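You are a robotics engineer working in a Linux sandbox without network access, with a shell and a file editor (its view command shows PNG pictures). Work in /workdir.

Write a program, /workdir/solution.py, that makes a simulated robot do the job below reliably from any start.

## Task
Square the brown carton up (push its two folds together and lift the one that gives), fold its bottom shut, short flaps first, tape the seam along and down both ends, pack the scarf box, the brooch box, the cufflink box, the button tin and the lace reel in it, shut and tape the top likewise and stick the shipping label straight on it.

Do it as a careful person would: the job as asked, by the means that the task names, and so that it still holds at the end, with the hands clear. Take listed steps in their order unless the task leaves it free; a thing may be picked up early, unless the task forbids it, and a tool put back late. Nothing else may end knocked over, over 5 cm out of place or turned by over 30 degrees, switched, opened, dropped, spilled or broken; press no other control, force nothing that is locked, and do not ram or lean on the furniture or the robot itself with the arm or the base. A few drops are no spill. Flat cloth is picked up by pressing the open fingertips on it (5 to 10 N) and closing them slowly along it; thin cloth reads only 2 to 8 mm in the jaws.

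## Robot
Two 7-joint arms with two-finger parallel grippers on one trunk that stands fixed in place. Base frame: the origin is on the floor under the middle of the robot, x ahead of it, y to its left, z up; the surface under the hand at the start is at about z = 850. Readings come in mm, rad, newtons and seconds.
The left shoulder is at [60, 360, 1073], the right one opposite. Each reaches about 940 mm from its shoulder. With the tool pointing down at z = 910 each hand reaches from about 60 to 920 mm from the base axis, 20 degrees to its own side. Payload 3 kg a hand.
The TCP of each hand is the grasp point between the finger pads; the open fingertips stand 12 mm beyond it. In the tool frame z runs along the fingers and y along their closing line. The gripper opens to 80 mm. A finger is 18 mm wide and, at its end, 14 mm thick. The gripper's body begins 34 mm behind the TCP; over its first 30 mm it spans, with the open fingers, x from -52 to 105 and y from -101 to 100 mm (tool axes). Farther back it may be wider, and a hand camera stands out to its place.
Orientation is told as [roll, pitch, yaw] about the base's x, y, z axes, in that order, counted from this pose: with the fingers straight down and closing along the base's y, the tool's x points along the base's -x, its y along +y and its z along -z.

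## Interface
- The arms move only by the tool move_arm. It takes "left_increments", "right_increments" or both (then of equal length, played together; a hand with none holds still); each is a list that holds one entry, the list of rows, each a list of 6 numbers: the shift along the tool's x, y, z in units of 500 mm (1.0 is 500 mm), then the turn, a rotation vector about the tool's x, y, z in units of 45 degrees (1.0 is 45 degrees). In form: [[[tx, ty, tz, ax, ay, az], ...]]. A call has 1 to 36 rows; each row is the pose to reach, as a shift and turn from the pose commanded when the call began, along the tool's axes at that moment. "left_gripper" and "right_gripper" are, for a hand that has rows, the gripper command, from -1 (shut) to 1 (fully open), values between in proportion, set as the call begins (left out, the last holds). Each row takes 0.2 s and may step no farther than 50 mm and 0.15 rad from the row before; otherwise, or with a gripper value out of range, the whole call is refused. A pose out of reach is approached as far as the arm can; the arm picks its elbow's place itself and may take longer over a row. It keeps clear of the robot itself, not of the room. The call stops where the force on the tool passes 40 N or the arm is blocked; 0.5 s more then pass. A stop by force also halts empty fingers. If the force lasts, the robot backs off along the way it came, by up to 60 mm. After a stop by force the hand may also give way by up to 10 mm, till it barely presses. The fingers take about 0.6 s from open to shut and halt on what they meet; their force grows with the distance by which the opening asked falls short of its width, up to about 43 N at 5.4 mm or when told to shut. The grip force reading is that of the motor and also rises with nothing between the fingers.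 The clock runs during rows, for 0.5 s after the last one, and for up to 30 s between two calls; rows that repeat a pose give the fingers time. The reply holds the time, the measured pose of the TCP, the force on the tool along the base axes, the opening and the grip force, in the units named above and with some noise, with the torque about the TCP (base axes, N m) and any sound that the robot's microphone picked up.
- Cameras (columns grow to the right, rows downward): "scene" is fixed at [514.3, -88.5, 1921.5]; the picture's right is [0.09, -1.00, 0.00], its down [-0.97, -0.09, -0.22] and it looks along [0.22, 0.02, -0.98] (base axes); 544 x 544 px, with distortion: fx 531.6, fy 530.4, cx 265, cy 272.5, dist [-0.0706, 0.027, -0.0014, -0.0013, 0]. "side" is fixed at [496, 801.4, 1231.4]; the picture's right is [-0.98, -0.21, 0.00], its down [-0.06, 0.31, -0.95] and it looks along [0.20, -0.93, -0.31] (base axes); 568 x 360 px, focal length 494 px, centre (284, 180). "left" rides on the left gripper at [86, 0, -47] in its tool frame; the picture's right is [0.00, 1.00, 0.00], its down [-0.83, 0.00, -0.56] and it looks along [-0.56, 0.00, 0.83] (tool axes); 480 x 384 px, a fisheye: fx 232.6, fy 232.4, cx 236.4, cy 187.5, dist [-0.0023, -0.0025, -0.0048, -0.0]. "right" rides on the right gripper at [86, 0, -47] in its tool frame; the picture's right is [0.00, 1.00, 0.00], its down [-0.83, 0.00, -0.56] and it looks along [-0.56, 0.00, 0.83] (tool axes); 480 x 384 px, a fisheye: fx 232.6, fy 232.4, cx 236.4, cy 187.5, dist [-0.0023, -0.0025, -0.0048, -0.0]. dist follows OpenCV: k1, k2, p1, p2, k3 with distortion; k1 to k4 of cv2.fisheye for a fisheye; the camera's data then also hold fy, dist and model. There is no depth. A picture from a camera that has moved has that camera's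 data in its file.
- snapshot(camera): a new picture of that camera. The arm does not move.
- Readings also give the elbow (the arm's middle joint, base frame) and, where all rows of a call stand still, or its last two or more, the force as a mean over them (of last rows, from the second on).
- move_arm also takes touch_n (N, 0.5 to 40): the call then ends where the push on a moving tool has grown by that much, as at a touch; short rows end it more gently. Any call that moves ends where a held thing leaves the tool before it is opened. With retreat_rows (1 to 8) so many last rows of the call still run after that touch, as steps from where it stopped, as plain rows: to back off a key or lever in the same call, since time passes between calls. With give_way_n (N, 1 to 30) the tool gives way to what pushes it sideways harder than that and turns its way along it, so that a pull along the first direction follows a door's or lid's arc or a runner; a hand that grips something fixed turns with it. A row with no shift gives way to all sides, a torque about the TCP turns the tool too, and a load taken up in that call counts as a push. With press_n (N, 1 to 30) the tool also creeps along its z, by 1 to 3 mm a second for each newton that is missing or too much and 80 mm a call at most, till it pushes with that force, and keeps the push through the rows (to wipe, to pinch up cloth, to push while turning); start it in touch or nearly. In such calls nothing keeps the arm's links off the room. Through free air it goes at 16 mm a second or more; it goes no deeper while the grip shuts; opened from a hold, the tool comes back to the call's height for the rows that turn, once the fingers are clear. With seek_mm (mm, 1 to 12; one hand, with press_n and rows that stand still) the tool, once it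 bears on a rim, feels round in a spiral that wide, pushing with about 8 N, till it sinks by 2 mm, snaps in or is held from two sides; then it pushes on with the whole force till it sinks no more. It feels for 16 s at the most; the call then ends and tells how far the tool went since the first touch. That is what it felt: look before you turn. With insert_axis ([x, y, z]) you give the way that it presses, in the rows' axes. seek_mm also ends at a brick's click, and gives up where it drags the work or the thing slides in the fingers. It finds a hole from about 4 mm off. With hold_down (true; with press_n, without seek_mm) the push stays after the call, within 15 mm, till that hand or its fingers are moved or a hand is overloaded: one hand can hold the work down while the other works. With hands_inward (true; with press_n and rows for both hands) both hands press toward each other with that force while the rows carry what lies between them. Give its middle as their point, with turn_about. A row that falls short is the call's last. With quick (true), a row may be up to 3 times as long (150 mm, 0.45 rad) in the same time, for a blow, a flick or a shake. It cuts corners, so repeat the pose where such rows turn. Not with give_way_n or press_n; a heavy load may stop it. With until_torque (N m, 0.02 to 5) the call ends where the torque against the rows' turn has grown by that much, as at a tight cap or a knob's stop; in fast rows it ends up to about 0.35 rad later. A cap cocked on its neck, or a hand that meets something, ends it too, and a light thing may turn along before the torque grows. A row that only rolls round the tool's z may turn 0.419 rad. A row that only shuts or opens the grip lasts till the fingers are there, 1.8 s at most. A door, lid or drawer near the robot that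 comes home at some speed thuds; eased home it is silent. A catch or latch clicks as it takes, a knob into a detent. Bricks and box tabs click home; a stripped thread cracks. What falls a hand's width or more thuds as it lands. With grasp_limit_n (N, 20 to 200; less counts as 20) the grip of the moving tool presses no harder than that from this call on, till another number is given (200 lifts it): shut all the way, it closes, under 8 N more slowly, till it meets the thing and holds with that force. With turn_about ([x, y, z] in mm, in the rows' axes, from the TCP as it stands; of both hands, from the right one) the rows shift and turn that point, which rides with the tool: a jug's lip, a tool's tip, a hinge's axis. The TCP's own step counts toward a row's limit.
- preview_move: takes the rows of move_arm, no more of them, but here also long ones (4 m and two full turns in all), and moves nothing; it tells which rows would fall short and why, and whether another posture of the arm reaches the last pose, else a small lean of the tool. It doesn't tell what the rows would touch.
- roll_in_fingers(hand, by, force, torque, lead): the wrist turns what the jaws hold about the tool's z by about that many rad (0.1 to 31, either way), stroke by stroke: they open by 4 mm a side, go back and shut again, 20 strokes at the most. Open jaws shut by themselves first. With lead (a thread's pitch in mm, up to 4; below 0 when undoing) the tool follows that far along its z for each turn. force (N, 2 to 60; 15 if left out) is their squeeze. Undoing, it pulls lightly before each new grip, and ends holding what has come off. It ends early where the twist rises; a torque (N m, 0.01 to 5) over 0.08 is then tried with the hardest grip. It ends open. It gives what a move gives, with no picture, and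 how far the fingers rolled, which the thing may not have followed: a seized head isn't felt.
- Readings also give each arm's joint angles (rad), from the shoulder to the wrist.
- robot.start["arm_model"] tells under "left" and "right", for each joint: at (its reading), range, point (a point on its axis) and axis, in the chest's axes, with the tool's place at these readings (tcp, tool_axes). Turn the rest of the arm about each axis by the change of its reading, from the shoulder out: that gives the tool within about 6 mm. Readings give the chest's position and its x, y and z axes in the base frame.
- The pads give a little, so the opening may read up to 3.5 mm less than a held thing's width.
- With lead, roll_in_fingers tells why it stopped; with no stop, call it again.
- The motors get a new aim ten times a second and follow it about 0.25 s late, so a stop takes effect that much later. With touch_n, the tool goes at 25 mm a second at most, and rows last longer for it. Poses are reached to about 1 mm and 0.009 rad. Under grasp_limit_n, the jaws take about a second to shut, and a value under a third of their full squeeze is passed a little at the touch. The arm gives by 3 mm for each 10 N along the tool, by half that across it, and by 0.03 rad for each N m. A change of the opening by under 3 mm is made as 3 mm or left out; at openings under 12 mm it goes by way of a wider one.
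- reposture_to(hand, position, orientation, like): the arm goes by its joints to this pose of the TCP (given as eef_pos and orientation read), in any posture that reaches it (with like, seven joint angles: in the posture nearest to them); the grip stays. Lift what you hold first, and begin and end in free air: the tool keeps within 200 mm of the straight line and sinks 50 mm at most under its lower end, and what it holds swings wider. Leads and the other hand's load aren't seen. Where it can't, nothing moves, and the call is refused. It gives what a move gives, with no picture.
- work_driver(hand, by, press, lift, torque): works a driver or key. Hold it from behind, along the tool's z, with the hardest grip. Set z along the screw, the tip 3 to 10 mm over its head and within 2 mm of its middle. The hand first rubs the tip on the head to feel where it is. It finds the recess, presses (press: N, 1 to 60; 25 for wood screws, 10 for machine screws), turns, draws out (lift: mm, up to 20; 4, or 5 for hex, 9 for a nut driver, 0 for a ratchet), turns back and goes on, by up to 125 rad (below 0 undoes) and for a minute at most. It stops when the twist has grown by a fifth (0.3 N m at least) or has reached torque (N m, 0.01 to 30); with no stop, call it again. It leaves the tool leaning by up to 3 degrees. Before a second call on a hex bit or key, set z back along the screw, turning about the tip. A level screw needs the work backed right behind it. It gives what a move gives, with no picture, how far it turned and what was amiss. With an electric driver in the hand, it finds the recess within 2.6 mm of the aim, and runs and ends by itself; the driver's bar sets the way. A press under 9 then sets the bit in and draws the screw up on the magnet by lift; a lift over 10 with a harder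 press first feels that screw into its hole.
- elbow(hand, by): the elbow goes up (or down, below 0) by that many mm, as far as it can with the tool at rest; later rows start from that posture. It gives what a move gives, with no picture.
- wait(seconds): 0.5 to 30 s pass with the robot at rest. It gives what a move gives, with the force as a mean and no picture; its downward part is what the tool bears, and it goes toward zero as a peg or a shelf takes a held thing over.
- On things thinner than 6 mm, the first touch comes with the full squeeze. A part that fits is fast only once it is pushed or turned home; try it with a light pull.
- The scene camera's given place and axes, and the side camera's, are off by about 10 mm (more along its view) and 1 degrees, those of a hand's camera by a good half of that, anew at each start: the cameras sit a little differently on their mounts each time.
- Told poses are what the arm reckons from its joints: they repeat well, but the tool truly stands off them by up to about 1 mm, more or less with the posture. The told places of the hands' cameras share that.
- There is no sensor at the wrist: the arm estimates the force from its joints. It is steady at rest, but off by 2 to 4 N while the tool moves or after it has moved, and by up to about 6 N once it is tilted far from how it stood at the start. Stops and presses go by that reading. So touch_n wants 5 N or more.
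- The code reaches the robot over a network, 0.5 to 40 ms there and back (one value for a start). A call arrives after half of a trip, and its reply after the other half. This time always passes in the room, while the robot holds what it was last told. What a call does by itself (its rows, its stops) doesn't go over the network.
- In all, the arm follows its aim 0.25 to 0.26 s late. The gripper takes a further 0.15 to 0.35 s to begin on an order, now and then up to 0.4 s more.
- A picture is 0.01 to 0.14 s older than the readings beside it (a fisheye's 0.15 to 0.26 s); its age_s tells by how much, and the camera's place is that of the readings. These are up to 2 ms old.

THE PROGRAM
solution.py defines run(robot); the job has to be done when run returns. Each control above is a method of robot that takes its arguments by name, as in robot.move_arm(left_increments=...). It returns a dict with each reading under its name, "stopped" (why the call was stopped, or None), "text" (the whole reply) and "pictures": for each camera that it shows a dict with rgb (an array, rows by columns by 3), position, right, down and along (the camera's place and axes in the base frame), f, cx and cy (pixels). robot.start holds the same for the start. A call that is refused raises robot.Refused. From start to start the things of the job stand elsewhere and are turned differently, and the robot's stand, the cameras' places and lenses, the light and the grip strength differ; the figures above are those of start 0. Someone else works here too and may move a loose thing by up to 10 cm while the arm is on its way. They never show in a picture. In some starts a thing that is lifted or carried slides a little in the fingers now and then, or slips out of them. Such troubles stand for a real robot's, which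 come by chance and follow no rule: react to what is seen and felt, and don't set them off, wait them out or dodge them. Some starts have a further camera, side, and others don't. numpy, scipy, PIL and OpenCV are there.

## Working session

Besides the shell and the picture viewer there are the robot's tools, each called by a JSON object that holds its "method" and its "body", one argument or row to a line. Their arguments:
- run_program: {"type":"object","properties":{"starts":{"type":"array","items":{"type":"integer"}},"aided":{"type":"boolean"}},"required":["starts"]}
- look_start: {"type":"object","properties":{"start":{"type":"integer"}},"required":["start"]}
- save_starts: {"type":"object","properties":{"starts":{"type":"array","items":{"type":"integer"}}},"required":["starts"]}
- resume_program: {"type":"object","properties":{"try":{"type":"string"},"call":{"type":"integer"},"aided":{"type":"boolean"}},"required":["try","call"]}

Start 0 reads:
clock: 0.0
left_eef_pos: [468.6, 257.0, 1178.5]
left_orientation: [0.0, 0.002, 0.001]
left_force: [0.0, 0.0, 0.0]
left_torque: [0.0, 0.0, 0.0]
left_grip_width: 80.1
left_grasp_force: 0.1
left_joint angles: [0.087, -0.442, 0.133, 2.241, 0.059, 1.34, 0.195]
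left_elbow: [-2.1, 353.9, 1394.0]
right_eef_pos: [564.2, -200.5, 1124.0]
right_orientation: [0.0, 0.0, 0.002]
right_force: [0.0, 0.0, 0.0]
right_torque: [0.0, 0.0, 0.0]
right_grip_width: 80.1
right_grasp_force: 0.0
right_joint angles: [0.209, -0.093, 0.094, 2.037, 0.009, 1.196, 0.298]
right_elbow: [110.0, -340.9, 1394.7]
chest position: [0.1, 0.0, 1073.0]
chest axes: [[1.0, 0.0004, 0.0], [-0.0004, 1.0, 0.0], [0.0, 0.0, 1.0]]
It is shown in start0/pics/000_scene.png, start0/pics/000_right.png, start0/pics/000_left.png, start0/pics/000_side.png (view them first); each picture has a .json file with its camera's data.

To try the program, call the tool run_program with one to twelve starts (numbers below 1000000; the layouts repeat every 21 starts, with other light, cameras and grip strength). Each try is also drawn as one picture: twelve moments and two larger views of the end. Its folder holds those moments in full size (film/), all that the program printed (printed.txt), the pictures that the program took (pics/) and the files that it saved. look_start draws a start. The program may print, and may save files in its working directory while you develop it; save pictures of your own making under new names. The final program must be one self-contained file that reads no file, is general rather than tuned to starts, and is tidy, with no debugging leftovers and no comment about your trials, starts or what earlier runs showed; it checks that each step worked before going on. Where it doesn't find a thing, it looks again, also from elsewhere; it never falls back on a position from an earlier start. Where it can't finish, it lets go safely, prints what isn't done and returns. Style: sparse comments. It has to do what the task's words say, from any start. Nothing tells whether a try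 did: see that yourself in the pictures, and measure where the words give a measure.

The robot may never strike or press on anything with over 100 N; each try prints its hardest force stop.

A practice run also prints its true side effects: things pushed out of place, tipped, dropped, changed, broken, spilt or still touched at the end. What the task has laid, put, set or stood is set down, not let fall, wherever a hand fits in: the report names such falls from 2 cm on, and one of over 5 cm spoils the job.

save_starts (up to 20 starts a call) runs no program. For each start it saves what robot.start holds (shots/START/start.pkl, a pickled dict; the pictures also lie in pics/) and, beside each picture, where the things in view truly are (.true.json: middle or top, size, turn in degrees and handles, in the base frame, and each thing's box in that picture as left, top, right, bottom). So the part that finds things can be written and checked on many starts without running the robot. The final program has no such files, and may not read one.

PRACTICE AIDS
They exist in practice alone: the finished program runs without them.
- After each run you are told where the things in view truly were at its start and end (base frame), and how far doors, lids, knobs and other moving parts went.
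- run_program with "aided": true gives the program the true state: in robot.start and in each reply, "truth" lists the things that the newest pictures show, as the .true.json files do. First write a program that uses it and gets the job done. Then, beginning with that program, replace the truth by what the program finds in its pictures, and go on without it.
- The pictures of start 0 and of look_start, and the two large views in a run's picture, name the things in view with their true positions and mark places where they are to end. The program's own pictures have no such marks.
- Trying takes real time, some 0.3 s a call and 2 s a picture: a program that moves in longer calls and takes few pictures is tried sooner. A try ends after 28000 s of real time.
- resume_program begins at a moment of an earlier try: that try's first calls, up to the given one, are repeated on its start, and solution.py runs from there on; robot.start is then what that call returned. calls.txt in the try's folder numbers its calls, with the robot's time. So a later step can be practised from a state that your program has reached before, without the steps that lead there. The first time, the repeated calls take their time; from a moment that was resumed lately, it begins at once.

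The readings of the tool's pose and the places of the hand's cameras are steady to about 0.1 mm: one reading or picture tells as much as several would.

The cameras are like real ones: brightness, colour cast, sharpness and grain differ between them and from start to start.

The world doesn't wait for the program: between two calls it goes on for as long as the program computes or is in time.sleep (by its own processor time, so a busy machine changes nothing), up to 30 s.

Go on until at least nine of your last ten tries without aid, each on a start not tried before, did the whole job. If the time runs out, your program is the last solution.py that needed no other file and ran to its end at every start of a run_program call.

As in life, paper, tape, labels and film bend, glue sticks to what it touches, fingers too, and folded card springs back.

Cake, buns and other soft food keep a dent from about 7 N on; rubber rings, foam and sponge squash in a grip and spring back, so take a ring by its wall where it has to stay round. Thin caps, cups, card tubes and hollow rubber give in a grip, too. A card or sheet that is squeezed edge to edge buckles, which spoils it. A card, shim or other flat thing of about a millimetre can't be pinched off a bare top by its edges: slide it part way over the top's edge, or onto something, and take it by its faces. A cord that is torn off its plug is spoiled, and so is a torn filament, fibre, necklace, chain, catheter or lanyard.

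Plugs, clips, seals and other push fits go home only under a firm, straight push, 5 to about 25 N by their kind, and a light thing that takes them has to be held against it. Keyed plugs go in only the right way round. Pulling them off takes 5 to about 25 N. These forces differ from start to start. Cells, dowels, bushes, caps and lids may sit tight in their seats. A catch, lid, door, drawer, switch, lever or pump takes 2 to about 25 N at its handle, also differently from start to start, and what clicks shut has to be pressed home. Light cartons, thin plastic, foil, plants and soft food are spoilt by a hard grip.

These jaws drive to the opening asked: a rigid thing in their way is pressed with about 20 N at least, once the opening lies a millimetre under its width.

```bash
cd /workdir; ls -laR . | head -50; cat start0/pics/*.json; nproc; free -g; python3 --version
```

```text
.:
total 16
drwxr-xr-x  4 agent agent 4096 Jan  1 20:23 .
drwxr-xr-x 22 root  root  4096 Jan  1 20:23 ..
drwxr-xr-x  2 agent agent 4096 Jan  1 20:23 pics
drwxr-xr-x  3 agent agent 4096 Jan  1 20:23 start0

./pics:
total 8
drwxr-xr-x 2 agent agent 4096 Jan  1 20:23 .
drwxr-xr-x 4 agent agent 4096 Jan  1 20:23 ..

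./start0:
total 12
drwxr-xr-x 3 agent agent 4096 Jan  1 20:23 .
drwxr-xr-x 4 agent agent 4096 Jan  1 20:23 ..
drwxr-xr-x 2 agent agent 4096 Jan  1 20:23 pics

./start0/pics:
total 1364
drwxr-xr-x 2 agent agent   4096 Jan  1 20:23 .
drwxr-xr-x 3 agent agent   4096 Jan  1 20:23 ..
-rw-r--r-- 1 agent agent    270 Jan  1  1970 000_left.json
-rw-r--r-- 1 agent agent 273538 Jan  1  1970 000_left.png
-rw-r--r-- 1 agent agent    272 Jan  1  1970 000_right.json
-rw-r--r-- 1 agent agent 317473 Jan  1  1970 000_right.png
-rw-r--r-- 1 agent agent    275 Jan  1  1970 000_scene.json
-rw-r--r-- 1 agent agent 434082 Jan  1  1970 000_scene.png
-rw-r--r-- 1 agent agent    197 Jan  1  1970 000_side.json
-rw-r--r-- 1 agent agent 342331 Jan  1  1970 000_side.png
{"position": [381.9, 256.4, 1226.1], "right": [-0.0015, 1.0, -0.003], "down": [0.8284, 0.0029, 0.5603], "along": [0.5603, -0.0016, -0.8284], "f": 232.6, "cx": 236.4, "cy": 187.5, "fy": 232.4, "dist": [-0.0023, -0.0025, -0.0048, -0.0], "model": "fisheye", "age_s": 0.212}{"position": [478.9, -200.8, 1171.4], "right": [-0.0011, 1.0, -0.0025], "down": [0.8277, 0.0022, 0.5612], "along": [0.5612, -0.0014, -0.8277], "f": 232.6, "cx": 236.4, "cy": 187.5, "fy": 232.4, "dist": [-0.0023, -0.0025, -0.0048, -0.0], "model": "fisheye", "age_s": 0.206}{"position": [514.3, -88.5, 1921.5], "right": [0.0939, -0.9956, 0.0], "down": [-0.9713, -0.0916, -0.2196], "along": [0.2186, 0.0206, -0.9756], "f": 531.6, "cx": 265.0, "cy": 272.5, "fy": 530.4, "dist": [-0.0706, 0.027, -0.0014, -0.0013, 0], "model": "radial", "age_s": 0.043}{"position": [496.0, 801.4, 1231.4], "right": [-0.9782, -0.2078, 0.0], "down": [-0.0648, 0.3051, -0.9501], "along": [0.1974, -0.9294, -0.3119], "f": 494.5, "cx": 284.0, "cy": 180.0, "age_s": 0.095}2
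               total        used        free      shared  buff/cache   available
Mem:               3           0           3           0           0           3
Swap:              0           0           0
Python 3.13.15
```

View /workdir/start0/pics/000_scene.png

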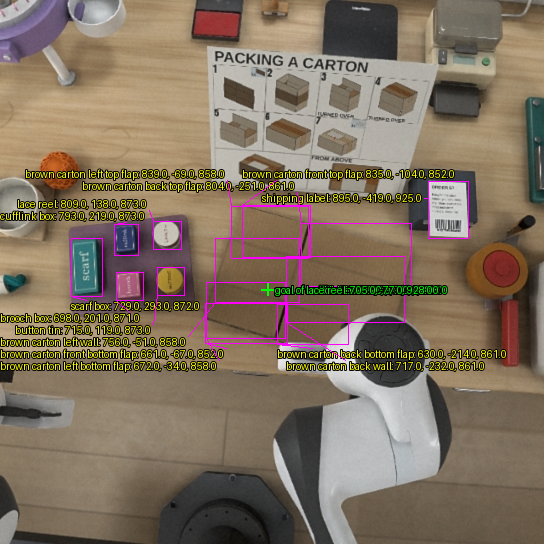

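View /workdir/start0/pics/000_right.png

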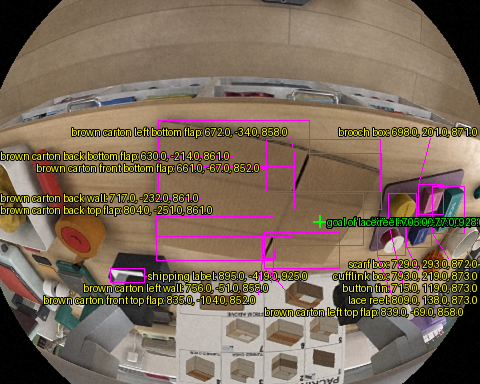

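View /workdir/start0/pics/000_left.png

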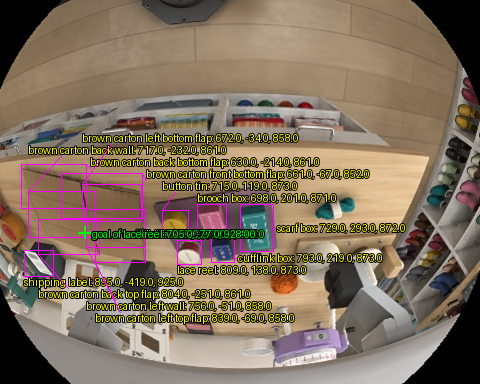

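View /workdir/start0/pics/000_side.png

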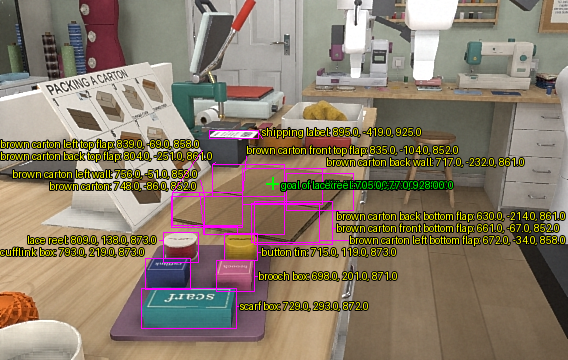

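{"method": "save_starts", "body": {
  "starts": [0,1,2,3,4,5,6,7,8,9,10,11,12,13,14,15,16,17,18,19]
}}

```text
shots/0: start.pkl, pics/000_scene.true.json, pics/000_right.true.json, pics/000_left.true.json, pics/000_side.true.json
shots/1: start.pkl, pics/000_scene.true.json, pics/000_right.true.json, pics/000_left.true.json, pics/000_side.true.json
shots/2: start.pkl, pics/000_scene.true.json, pics/000_right.true.json, pics/000_left.true.json, pics/000_side.true.json
shots/3: start.pkl, pics/000_scene.true.json, pics/000_right.true.json, pics/000_left.true.json, pics/000_side.true.json
shots/4: start.pkl, pics/000_scene.true.json, pics/000_right.true.json, pics/000_left.true.json, pics/000_side.true.json
shots/5: start.pkl, pics/000_scene.true.json, pics/000_right.true.json, pics/000_left.true.json, pics/000_side.true.json
shots/6: start.pkl, pics/000_scene.true.json, pics/000_right.true.json, pics/000_left.true.json, pics/000_side.true.json
shots/7: start.pkl, pics/000_scene.true.json, pics/000_right.true.json, pics/000_left.true.json, pics/000_side.true.json
shots/8: start.pkl, pics/000_scene.true.json, pics/000_right.true.json, pics/000_left.true.json, pics/000_side.true.json
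shots/9: start.pkl, pics/000_scene.true.json, pics/000_right.true.json, pics/000_left.true.json, pics/000_side.true.json
shots/10: start.pkl, pics/000_scene.true.json, pics/000_right.true.json, pics/000_left.true.json, pics/000_side.true.json
shots/11: start.pkl, pics/000_scene.true.json, pics/000_right.true.json, pics/000_left.true.json, pics/000_side.true.json
shots/12: start.pkl, pics/000_scene.true.json, pics/000_right.true.json, pics/000_left.true.json, pics/000_side.true.json
shots/13: start.pkl, pics/000_scene.true.json, pics/000_right.true.json, pics/000_left.true.json, pics/000_side.true.json
shots/14: start.pkl, pics/000_scene.true.json, pics/000_right.true.json, pics/000_left.true.json, pics/000_side.true.json
shots/15: start.pkl, pics/000_scene.true.json, pics/000_right.true.json, pics/000_left.true.json, pics/000_side.true.json
shots/16: start.pkl, pics/000_scene.true.json, pics/000_right.true.json, pics/000_left.true.json, pics/000_side.true.json
shots/17: start.pkl, pics/000_scene.true.json, pics/000_right.true.json, pics/000_left.true.json, pics/000_side.true.json
shots/18: start.pkl, pics/000_scene.true.json, pics/000_right.true.json, pics/000_left.true.json, pics/000_side.true.json
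shots/19: start.pkl, pics/000_scene.true.json, pics/000_right.true.json, pics/000_left.true.json, pics/000_side.true.json
```

```bash
cd /workdir; ls shots/0 shots/0/pics; cat shots/0/pics/000_scene.true.json; python3 -c "
import pickle
d=pickle.load(open('shots/0/start.pkl','rb'))
for k,v in d.items():
    if k=='pictures':
        for c,p in v.items(): print(c,{a:(b if a!='rgb' else b.shape) for a,b in p.items()})
    else: print(k,repr(v))
"
```

```text
shots/0:
pics
start.pkl

shots/0/pics:
000_left.json
000_left.png
000_left.true.json
000_right.json
000_right.png
000_right.true.json
000_scene.json
000_scene.png
000_scene.true.json
000_side.json
000_side.png
000_side.true.json
{"time_s": 0.0, "things": [{"name": "brown carton", "centre": [748.0, -86.0, 852.0], "size": [220.0, 101.0, 4.0], "yaw": -102.0, "tilt": 0, "foot_top_z": [850.0, 853.0]}, {"name": "scarf box", "centre": [729.0, 293.0, 872.0], "size": [110.0, 50.0, 28.0], "yaw": 11.0, "tilt": 0, "foot_top_z": [858.0, 886.0], "box": [71, 238, 102, 296]}, {"name": "brown carton inside", "top": [705.0, -77.0, 928.0], "size": [208.0, 138.0], "yaw": -102.0}, {"name": "brooch box", "centre": [698.0, 201.0, 871.0], "size": [50.0, 45.0, 26.0], "yaw": 11.0, "tilt": 0, "foot_top_z": [858.0, 884.0], "box": [116, 272, 143, 300]}, {"name": "cufflink box", "centre": [793.0, 219.0, 873.0], "size": [55.0, 40.0, 30.0], "yaw": 11.0, "tilt": 0, "foot_top_z": [858.0, 888.0], "box": [114, 224, 138, 255]}, {"name": "button tin", "centre": [715.0, 119.0, 873.0], "size": [52.0, 52.0, 30.0], "yaw": 11.0, "tilt": 0, "foot_top_z": [858.0, 888.0], "box": [157, 267, 184, 295]}, {"name": "lace reel", "centre": [809.0, 138.0, 873.0], "size": [52.0, 52.0, 30.0], "yaw": 11.0, "tilt": 0, "foot_top_z": [858.0, 888.0], "box": [153, 221, 181, 249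]}, {"name": "shipping label", "centre": [895.0, -419.0, 925.0], "size": [76.0, 114.0, 0.0], "yaw": -88.0, "tilt": 0, "foot_top_z": [924.0, 926.0], "box": [428, 181, 468, 238]}, {"name": "brown carton back bottom flap", "centre": [630.0, -214.0, 861.0], "handles": [[594.0, -243.0, 861.0]], "moves": "turns", "axis": [-0.21, -0.98, 0.0], "pivot": [667.0, -222.0, 861.0], "now": 0.0, "shut_open": [90.0, 0.0], "box": [277, 304, 348, 344]}, {"name": "brown carton back wall", "centre": [717.0, -232.0, 861.0], "moves": "turns", "axis": [-0.98, 0.21, 0.0], "pivot": [694.0, -340.0, 859.0], "now": 178.0, "shut_open": [90.0, 0.0], "box": [286, 256, 404, 322]}, {"name": "brown carton front bottom flap", "centre": [661.0, -67.0, 852.0], "handles": [[640.0, -26.0, 852.0]], "moves": "turns", "axis": [0.21, 0.98, 0.0], "pivot": [699.0, -75.0, 852.0], "now": 0.0, "shut_open": [90.0, 0.0], "box": [205, 303, 287, 343]}, {"name": "brown carton left bottom flap", "centre": [672.0, -34.0, 858.0], "handles": [[638.0, -51.0, 859.0]], "moves": "turns", "axis": [-0.21, -0.98, 0.03], "pivot": [710.0, -42.0, 858.0], "now": 0.0, "shut_open": [90.0, 0.0], "box": [206, 282, 285, 338]}, {"name": "brown carton back top flap", "centre": [804.0, -251.0, 861.0], "handles": [[833.0, -257.0, 861.0]], "moves": "turns", "axis": [0.21, 0.98, 0.0], "pivot": [766.0, -243.0, 861.0], "now": 0.0, "shut_open": [90.0, 0.0], "box": [301, 223, 411, 286]}, {"name": "brown carton left wall", "centre": [756.0, -51.0, 858.0], "moves": "turns", "axis": [-0.98, 0.21, 0.0], "pivot": [740.0, -125.0, 859.0], "now": 2.0, "shut_open": [90.0, 0.0], "box": [215, 238, 299, 302]}, {"name": "brown carton front top flap", "centre": [835.0, -104.0, 852.0], "handles": [[864.0, -111.0, 852.0]], "moves": "turns", "axis": [-0.21, -0.98, 0.0],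 "pivot": [798.0, -96.0, 852.0], "now": 0.0, "shut_open": [90.0, 0.0], "box": [242, 205, 310, 257]}, {"name": "brown carton left top flap", "centre": [839.0, -69.0, 858.0], "handles": [[868.0, -75.0, 858.0]], "moves": "turns", "axis": [0.21, 0.98, -0.03], "pivot": [801.0, -61.0, 858.0], "now": 0.0, "shut_open": [90.0, 0.0], "box": [231, 206, 308, 258]}]}stopped None
text 'clock: 0.0\nleft_eef_pos: [468.6, 257.0, 1178.5]\nleft_orientation: [0.0, 0.002, 0.001]\nleft_force: [0.0, 0.0, 0.0]\nleft_torque: [0.0, 0.0, 0.0]\nleft_grip_width: 80.1\nleft_grasp_force: 0.1\nleft_joint angles: [0.087, -0.442, 0.133, 2.241, 0.059, 1.34, 0.195]\nleft_elbow: [-2.1, 353.9, 1394.0]\nright_eef_pos: [564.2, -200.5, 1124.0]\nright_orientation: [0.0, 0.0, 0.002]\nright_force: [0.0, 0.0, 0.0]\nright_torque: [0.0, 0.0, 0.0]\nright_grip_width: 80.1\nright_grasp_force: 0.0\nright_joint angles: [0.209, -0.093, 0.094, 2.037, 0.009, 1.196, 0.298]\nright_elbow: [110.0, -340.9, 1394.7]\nchest position: [0.1, 0.0, 1073.0]\nchest axes: [[1.0, 0.0004, 0.0], [-0.0004, 1.0, 0.0], [0.0, 0.0, 1.0]]'
clock 0.0
left_eef_pos [468.6, 257.0, 1178.5]
left_orientation [0.0, 0.002, 0.001]
left_force [0.0, 0.0, 0.0]
left_torque [0.0, 0.0, 0.0]
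left_grip_width 80.1
left_grasp_force 0.1
left_joint angles [0.087, -0.442, 0.133, 2.241, 0.059, 1.34, 0.195]
left_elbow [-2.1, 353.9, 1394.0]
right_eef_pos [564.2, -200.5, 1124.0]
right_orientation [0.0, 0.0, 0.002]
right_force [0.0, 0.0, 0.0]
right_torque [0.0, 0.0, 0.0]
right_grip_width 80.1
right_grasp_force 0.0
right_joint angles [0.209, -0.093, 0.094, 2.037, 0.009, 1.196, 0.298]
right_elbow [110.0, -340.9, 1394.7]
chest position [0.1, 0.0, 1073.0]
chest axes [[1.0, 0.0004, 0.0], [-0.0004, 1.0, 0.0], [0.0, 0.0, 1.0]]
scene {'position': array([ 514.3,  -88.5, 1921.5]), 'right': array([ 0.0939, -0.9956,  0.    ]), 'down': array([-0.9713, -0.0916, -0.2196]), 'along': array([ 0.2186,  0.0206, -0.9756]), 'f': 531.6, 'cx': 265.0, 'cy': 272.5, 'fy': 530.4, 'dist': array([-0.0706,  0.027 , -0.0014, -0.0013,  0.    ]), 'model': 'radial', 'age_s': 0.043, 'rgb': (544, 544, 3)}
right {'position': array([ 478.9, -200.8, 1171.4]), 'right': array([-0.0011,  1.    , -0.0025]), 'down': array([0.8277, 0.0022, 0.5612]), 'along': array([ 0.5612, -0.0014, -0.8277]), 'f': 232.6, 'cx': 236.4, 'cy': 187.5, 'fy': 232.4, 'dist': array([-0.0023, -0.0025, -0.0048, -0.    ]), 'model': 'fisheye', 'age_s': 0.206, 'rgb': (384, 480, 3)}
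left {'position': array([ 381.9,  256.4, 1226.1]), 'right': array([-0.0015,  1.    , -0.003 ]), 'down': array([0.8284, 0.0029, 0.5603]), 'along': array([ 0.5603, -0.0016, -0.8284]), 'f': 232.6, 'cx': 236.4, 'cy': 187.5, 'fy': 232.4, 'dist': array([-0.0023, -0.0025, -0.0048, -0.    ]), 'model': 'fisheye', 'age_s': 0.212, 'rgb': (384, 480, 3)}
side {'position': array([ 496. ,  801.4, 1231.4]), 'right': array([-0.9782, -0.2078,  0.    ]), 'down': array([-0.0648,  0.3051, -0.9501]), 'along': array([ 0.1974, -0.9294, -0.3119]), 'f': 494.5, 'cx': 284.0, 'cy': 180.0, 'age_s': 0.095, 'rgb': (360, 568, 3)}
arm_model {'left': {'at': [0.08709, -0.44174, 0.13265, 2.24135, 0.05917, 1.34024, 0.19478], 'range': [[-2.86234, 2.86234], [-1.72788, 1.72788], [-2.86234, 2.86234], [0.10472, 3.03687], [-2.86234, 2.86234], [-0.57596, 3.12414], [-3.64774, 2.07694]], 'point': [[60.0, 360.0, 0.0], [60.0, 360.0, 0.0], [-74.6, 371.8, 285.7], [-1.9, 354.5, 320.6], [382.5, 274.1, 312.5], [382.5, 274.1, 312.5], [468.7, 257.1, 205.4]], 'axis': [[0.0, 0.0, -1.0], [0.087, 0.9962, 0.0], [0.4259, -0.0372, -0.904], [0.2054, 0.977, 0.0565], [-0.955, 0.1874, 0.2298], [0.1924, 0.9813, -0.001], [0.0015, 0.0007, 1.0]], 'slides': [False, False, False, False, False, False, False], 'tcp': [468.5, 257.0, 105.4], 'tool_axes': [[-1.0, -0.0011, 0.0015], [-0.0011, 1.0, -0.0007], [-0.0015, -0.0007, -1.0]]}, 'right': {'at': [0.20892, -0.09198, 0.0939, 2.03767, 0.0089, 1.1959, 0.29863], 'range': [[-2.86234, 2.86234], [-1.72788, 1.72788], [-2.86234, 2.86234], [0.10472, 3.03687], [-2.86234, 2.86234], [-0.57596, 3.12414], [-3.64774, 2.07694]], 'point': [[60.0, -360.0, 0.0], [60.0, -360.0, 0.0], [31.6, -366.0, 314.7], [110.0, -341.5, 322.2], [480.1, -226.6, 258.3], [480.1, -226.6, 258.3], [564.1, -200.7, 151.2]], 'axis': [[0.0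, 0.0, 1.0], [-0.2075, 0.9782, 0.0], [-0.0899, -0.0191, 0.9958], [-0.2979, 0.9546, -0.0086], [0.8891, 0.2742, -0.3665], [-0.2948, 0.9556, -0.0003], [-0.0002, -0.0004, -1.0]], 'slides': [False, False, False, False, False, False, False], 'tcp': [564.1, -200.7, 51.2], 'tool_axes': [[-1.0, -0.0006, 0.0002], [-0.0006, 1.0, -0.0004], [-0.0002, -0.0004, -1.0]]}}
```

{"method": "save_starts", "body": {
  "starts": [20,21,22,23,24,25,26,27,28,29,30,31,32,33,34,35,36,37,38,39]
}}

```text
shots/20: start.pkl, pics/000_scene.true.json, pics/000_right.true.json, pics/000_left.true.json, pics/000_side.true.json
shots/21: start.pkl, pics/000_scene.true.json, pics/000_right.true.json, pics/000_left.true.json, pics/000_side.true.json
shots/22: start.pkl, pics/000_scene.true.json, pics/000_right.true.json, pics/000_left.true.json, pics/000_side.true.json
shots/23: start.pkl, pics/000_scene.true.json, pics/000_right.true.json, pics/000_left.true.json, pics/000_side.true.json
shots/24: start.pkl, pics/000_scene.true.json, pics/000_right.true.json, pics/000_left.true.json, pics/000_side.true.json
shots/25: start.pkl, pics/000_scene.true.json, pics/000_right.true.json, pics/000_left.true.json, pics/000_side.true.json
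shots/26: start.pkl, pics/000_scene.true.json, pics/000_right.true.json, pics/000_left.true.json, pics/000_side.true.json
shots/27: start.pkl, pics/000_scene.true.json, pics/000_right.true.json, pics/000_left.true.json, pics/000_side.true.json
shots/28: start.pkl, pics/000_scene.true.json, pics/000_right.true.json, pics/000_left.true.json, pics/000_side.true.json
shots/29: start.pkl, pics/000_scene.true.json, pics/000_right.true.json, pics/000_left.true.json, pics/000_side.true.json
shots/30: start.pkl, pics/000_scene.true.json, pics/000_right.true.json, pics/000_left.true.json, pics/000_side.true.json
shots/31: start.pkl, pics/000_scene.true.json, pics/000_right.true.json, pics/000_left.true.json, pics/000_side.true.json
shots/32: start.pkl, pics/000_scene.true.json, pics/000_right.true.json, pics/000_left.true.json, pics/000_side.true.json
shots/33: start.pkl, pics/000_scene.true.json, pics/000_right.true.json, pics/000_left.true.json, pics/000_side.true.json
shots/34: start.pkl, pics/000_scene.true.json, pics/000_right.true.json, pics/000_left.true.json, pics/000_side.true.json
shots/35: start.pkl, pics/000_scene.true.json, pics/000_right.true.json, pics/000_left.true.json, pics/000_side.true.json
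shots/36: start.pkl, pics/000_scene.true.json, pics/000_right.true.json, pics/000_left.true.json, pics/000_side.true.json
shots/37: start.pkl, pics/000_scene.true.json, pics/000_right.true.json, pics/000_left.true.json, pics/000_side.true.json
shots/38: start.pkl, pics/000_scene.true.json, pics/000_right.true.json, pics/000_left.true.json, pics/000_side.true.json
shots/39: start.pkl, pics/000_scene.true.json, pics/000_right.true.json, pics/000_left.true.json, pics/000_side.true.json
```

```bash
cd /workdir; mkdir -p v; cat > up.py <<'E'
import sys,cv2
def up(src,dst,box=None,k=2):
    im=cv2.imread(src)
    if box: im=im[box[1]:box[3],box[0]:box[2]]
    cv2.imwrite(dst,cv2.resize(im,None,fx=k,fy=k,interpolation=cv2.INTER_CUBIC))
if __name__=='__main__':
    a=sys.argv
    up(a[1],a[2],tuple(map(int,a[4:8])) if len(a)>4 else None,float(a[3]))
E
python3 up.py shots/0/pics/000_scene.png v/a.png 2.2; python3 up.py shots/0/pics/000_scene.png v/b.png 4.5 195 35 445 225; python3 up.py shots/0/pics/000_side.png v/c.png 2.5
```

```text
(no output)
```

View /workdir/v/a.png

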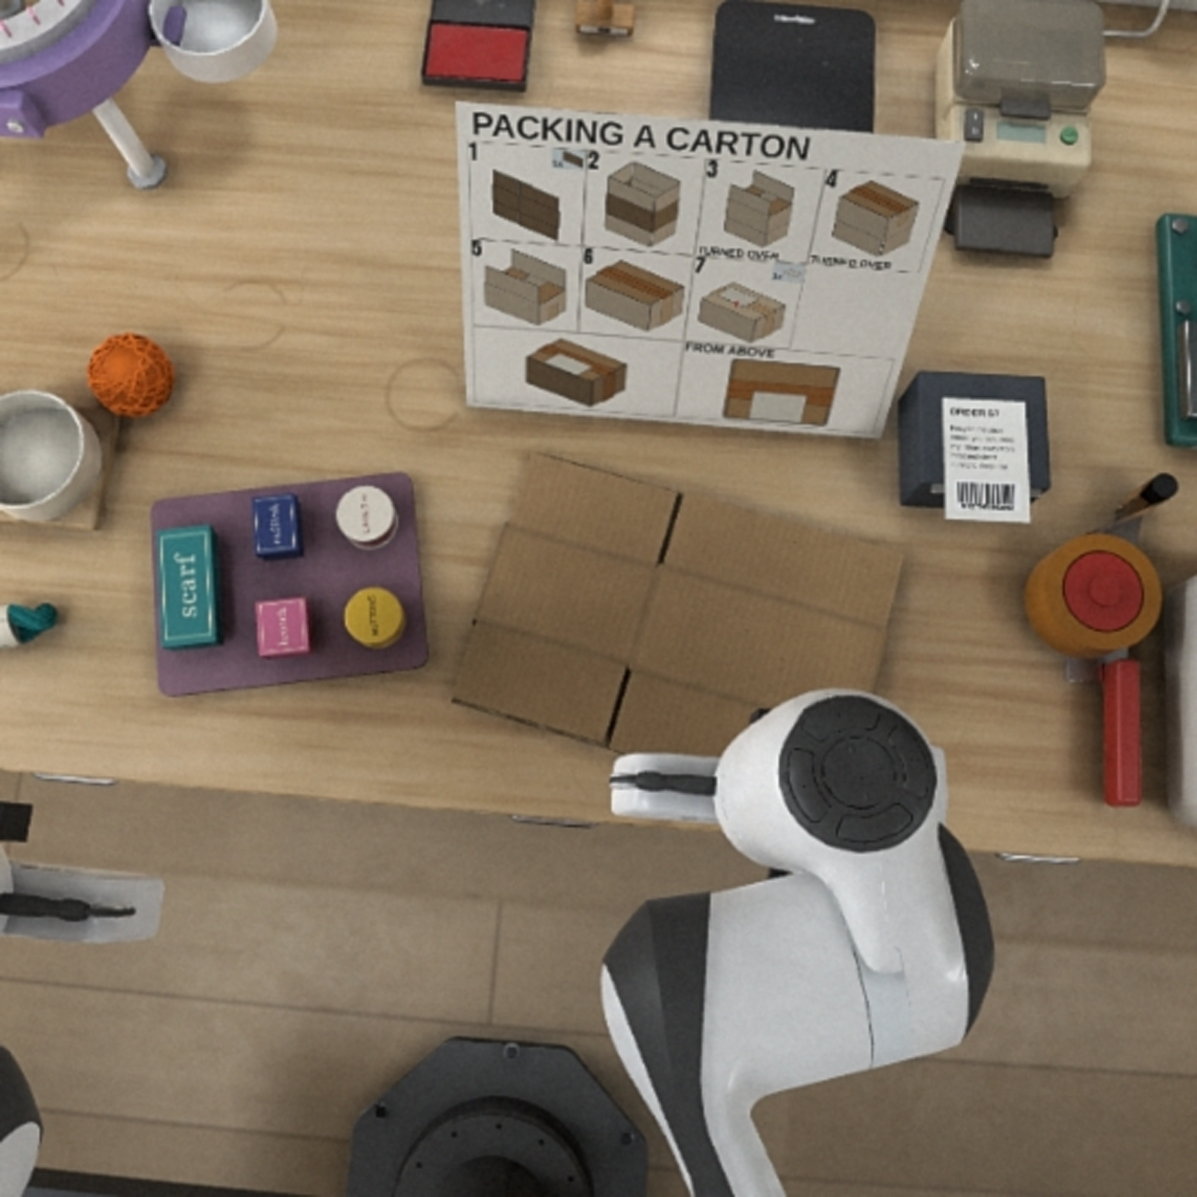

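View /workdir/v/b.png

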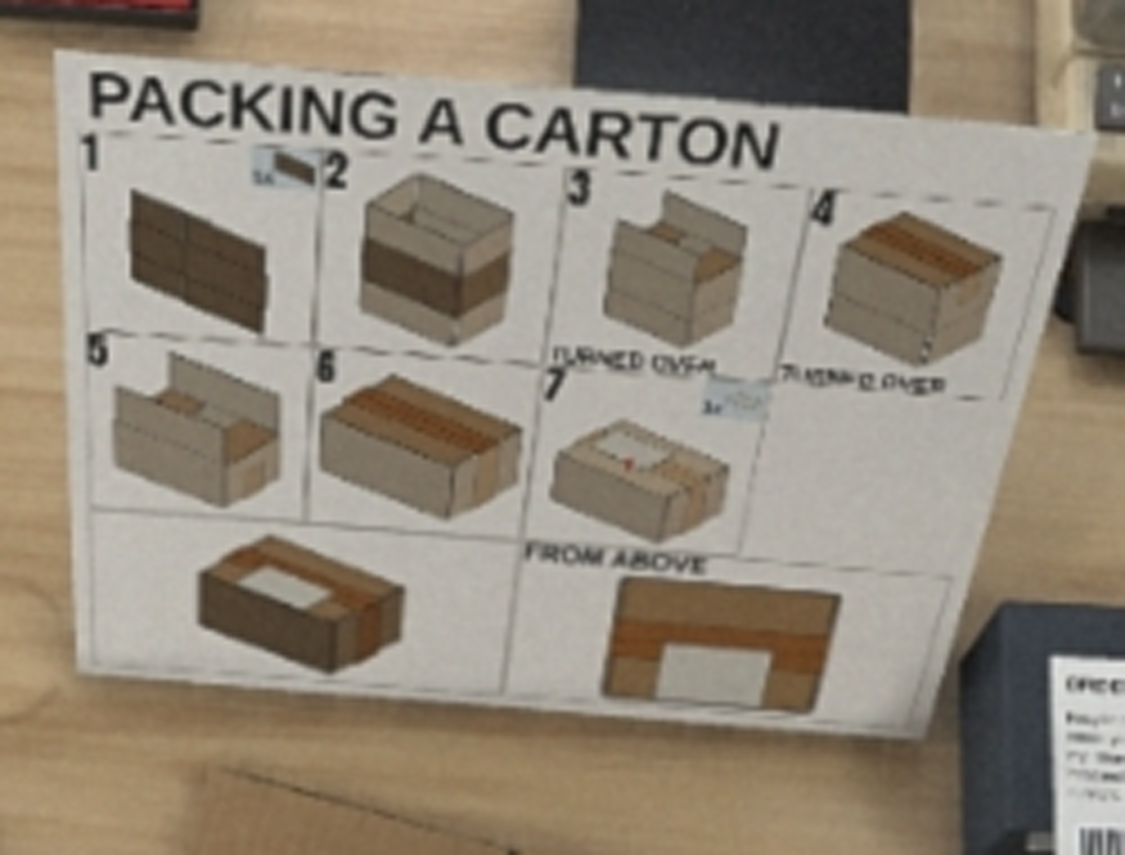

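View /workdir/v/c.png

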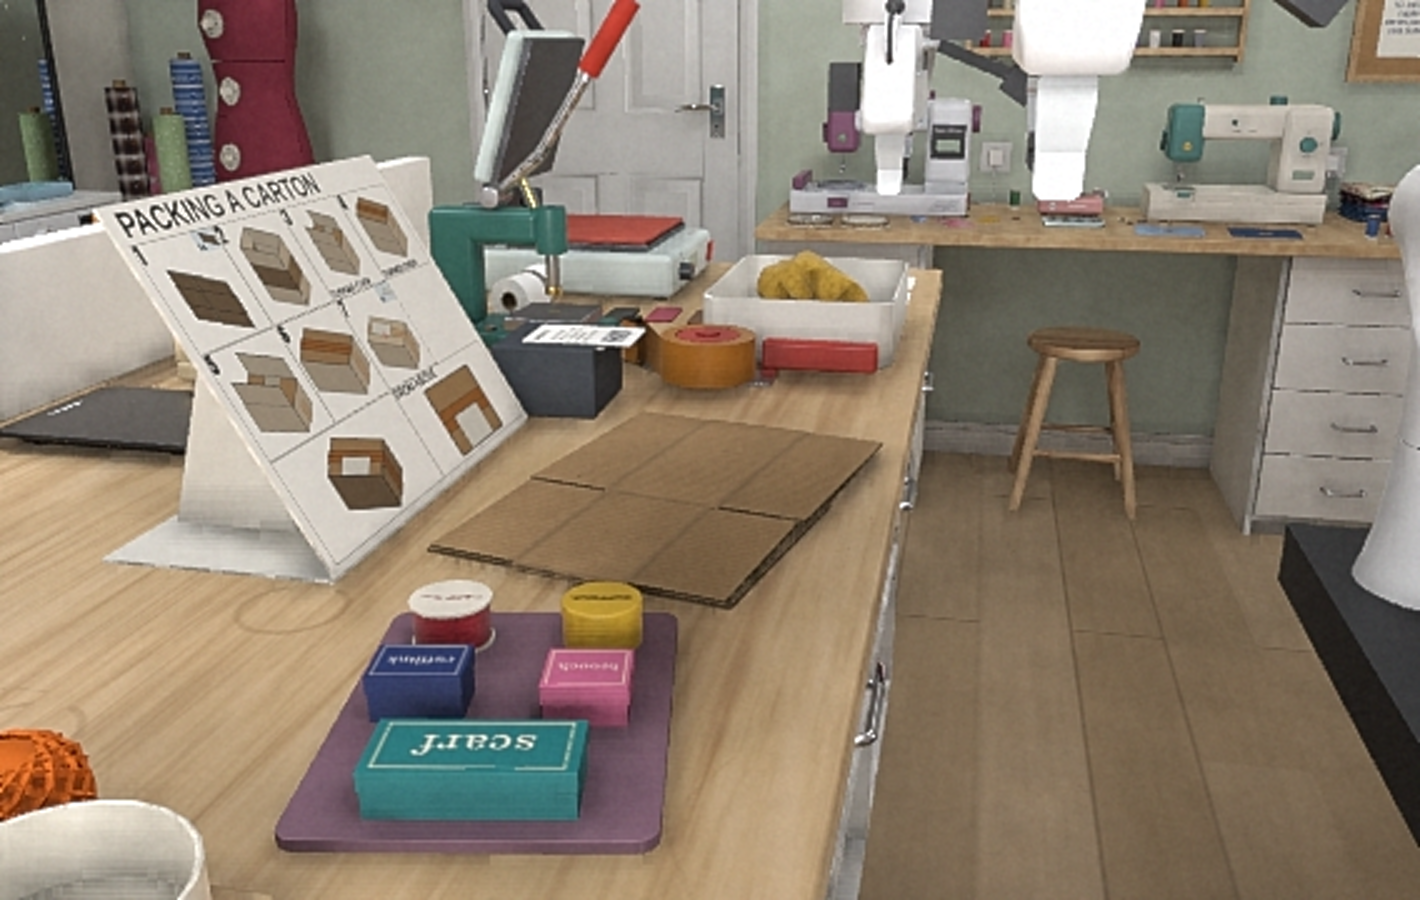

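```bash
cd /workdir; cat > mont.py <<'E'
import cv2,numpy as np,sys
def mont(files,dst,cols=3,k=1.0,labels=None,box=None):
    ims=[]
    for i,f in enumerate(files):
        im=cv2.imread(f) if isinstance(f,str) else f.copy()
        if box: im=im[box[1]:box[3],box[0]:box[2]]
        im=cv2.resize(im,None,fx=k,fy=k,interpolation=cv2.INTER_CUBIC if k>1 else cv2.INTER_AREA)
        cv2.putText(im,str(labels[i]) if labels else (f.split('/')[-1] if isinstance(f,str) else str(i)),(4,16),0,0.55,(0,255,255),2)
        ims.append(im)
    H=max(i.shape[0] for i in ims);W=max(i.shape[1] for i in ims)
    rows=(len(ims)+cols-1)//cols
    out=np.zeros((rows*H,cols*W,3),np.uint8)
    for n,i in enumerate(ims): out[n//cols*H:n//cols*H+i.shape[0],n%cols*W:n%cols*W+i.shape[1]]=i
    cv2.imwrite(dst,out)
if __name__=='__main__':
    mont(sys.argv[4:],sys.argv[1],int(sys.argv[2]),float(sys.argv[3]))
E
python3 -c "
from mont import *
mont([f'shots/{i}/pics/000_scene.png' for i in range(1,10)],'v/a.png',3,1,list(range(1,10)))
mont([f'shots/{i}/pics/000_scene.png' for i in range(10,22)],'v/b.png',4,0.9,list(range(10,22)))
"
python3 -c "
import json,pickle,glob
for i in range(40):
    T={}
    for f in glob.glob(f'shots/{i}/pics/*.true.json'):
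        for t in json.load(open(f))['things']: T[t['name']]=t
    d=pickle.load(open(f'shots/{i}/start.pkl','rb'))
    c=T['brown carton'];l=T.get('shipping label',{})
    print(i,c['centre'],c['size'],c['yaw'],T['brown carton inside']['size'],T['brown carton inside']['top'],'L',l.get('centre'),l.get('size'),l.get('yaw'),len(T),list(d['pictures']))
    print('    ',[(n,T[n]['centre'],T[n]['size'],T[n]['yaw']) for n in T if 'carton' not in n and 'label' not in n])
"
```

```text
0 [748.0, -86.0, 852.0] [220.0, 101.0, 4.0] -102.0 [208.0, 138.0] [705.0, -77.0, 928.0] L [895.0, -419.0, 925.0] [76.0, 114.0, 0.0] -88.0 16 ['scene', 'right', 'left', 'side']
     [('scarf box', [729.0, 293.0, 872.0], [110.0, 50.0, 28.0], 11.0), ('brooch box', [698.0, 201.0, 871.0], [50.0, 45.0, 26.0], 11.0), ('cufflink box', [793.0, 219.0, 873.0], [55.0, 40.0, 30.0], 11.0), ('button tin', [715.0, 119.0, 873.0], [52.0, 52.0, 30.0], 11.0), ('lace reel', [809.0, 138.0, 873.0], [52.0, 52.0, 30.0], 11.0)]
1 [735.0, -85.0, 852.0] [220.0, 101.0, 4.0] -106.0 [208.0, 138.0] [692.0, -73.0, 928.0] L [871.0, -428.0, 925.0] [76.0, 114.0, 0.0] -84.0 16 ['scene', 'right', 'left', 'side']
     [('scarf box', [646.0, 304.0, 872.0], [110.0, 50.0, 28.0], 36.0), ('brooch box', [657.0, 207.0, 871.0], [50.0, 45.0, 26.0], 36.0), ('cufflink box', [735.0, 264.0, 873.0], [55.0, 40.0, 30.0], 36.0), ('button tin', [706.0, 140.0, 873.0], [52.0, 52.0, 30.0], 36.0), ('lace reel', [784.0, 197.0, 873.0], [52.0, 52.0, 30.0], 36.0)]
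2 [715.0, -15.0, 852.0] [220.0, 101.0, 4.0] -95.0 [208.0, 138.0] [671.0, -11.0, 928.0] L [984.0, -318.0, 925.0] [76.0, 114.0, 0.0] -89.0 16 ['scene', 'right', 'left', 'side']
     [('scarf box', [686.0, 278.0, 872.0], [110.0, 50.0, 28.0], 83.0), ('brooch box', [765.0, 220.0, 871.0], [50.0, 45.0, 26.0], 83.0), ('cufflink box', [776.0, 315.0, 873.0], [55.0, 40.0, 30.0], 83.0), ('button tin', [847.0, 210.0, 873.0], [52.0, 52.0, 30.0], 83.0), ('lace reel', [859.0, 305.0, 873.0], [52.0, 52.0, 30.0], 83.0)]
3 [681.0, -115.0, 852.0] [220.0, 101.0, 4.0] -95.0 [208.0, 138.0] [637.0, -112.0, 928.0] L [938.0, -438.0, 925.0] [76.0, 114.0, 0.0] -97.0 16 ['scene', 'right', 'left', 'side']
     [('scarf box', [782.0, 151.0, 872.0], [110.0, 50.0, 28.0], -132.0), ('brooch box', [751.0, 243.0, 871.0], [50.0, 45.0, 26.0], -132.0), ('cufflink box', [686.0, 172.0, 873.0], [55.0, 40.0, 30.0], -132.0), ('button tin', [689.0, 299.0, 873.0], [52.0, 52.0, 30.0], -132.0), ('lace reel', [625.0, 227.0, 873.0], [52.0, 52.0, 30.0], -132.0)]
4 [692.0, -41.0, 852.0] [220.0, 101.0, 4.0] -63.0 [208.0, 138.0] [652.0, -61.0, 928.0] L [880.0, -378.0, 925.0] [76.0, 114.0, 0.0] -90.0 16 ['scene', 'right', 'left', 'side']
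     [('scarf box', [742.0, 366.0, 872.0], [110.0, 50.0, 28.0], -17.0), ('brooch box', [671.0, 300.0, 871.0], [50.0, 45.0, 26.0], -17.0), ('cufflink box', [763.0, 271.0, 873.0], [55.0, 40.0, 30.0], -17.0), ('button tin', [646.0, 221.0, 873.0], [52.0, 52.0, 30.0], -17.0), ('lace reel', [738.0, 192.0, 873.0], [52.0, 52.0, 30.0], -17.0), ('order board', [717.0, 285.0, 854.0], [190.0, 250.0, 8.0], -17.0)]Traceback (most recent call last):
  File "<string>", line 8, in <module>
    c=T['brown carton'];l=T.get('shipping label',{})
      ~^^^^^^^^^^^^^^^^
KeyError: 'brown carton'
```

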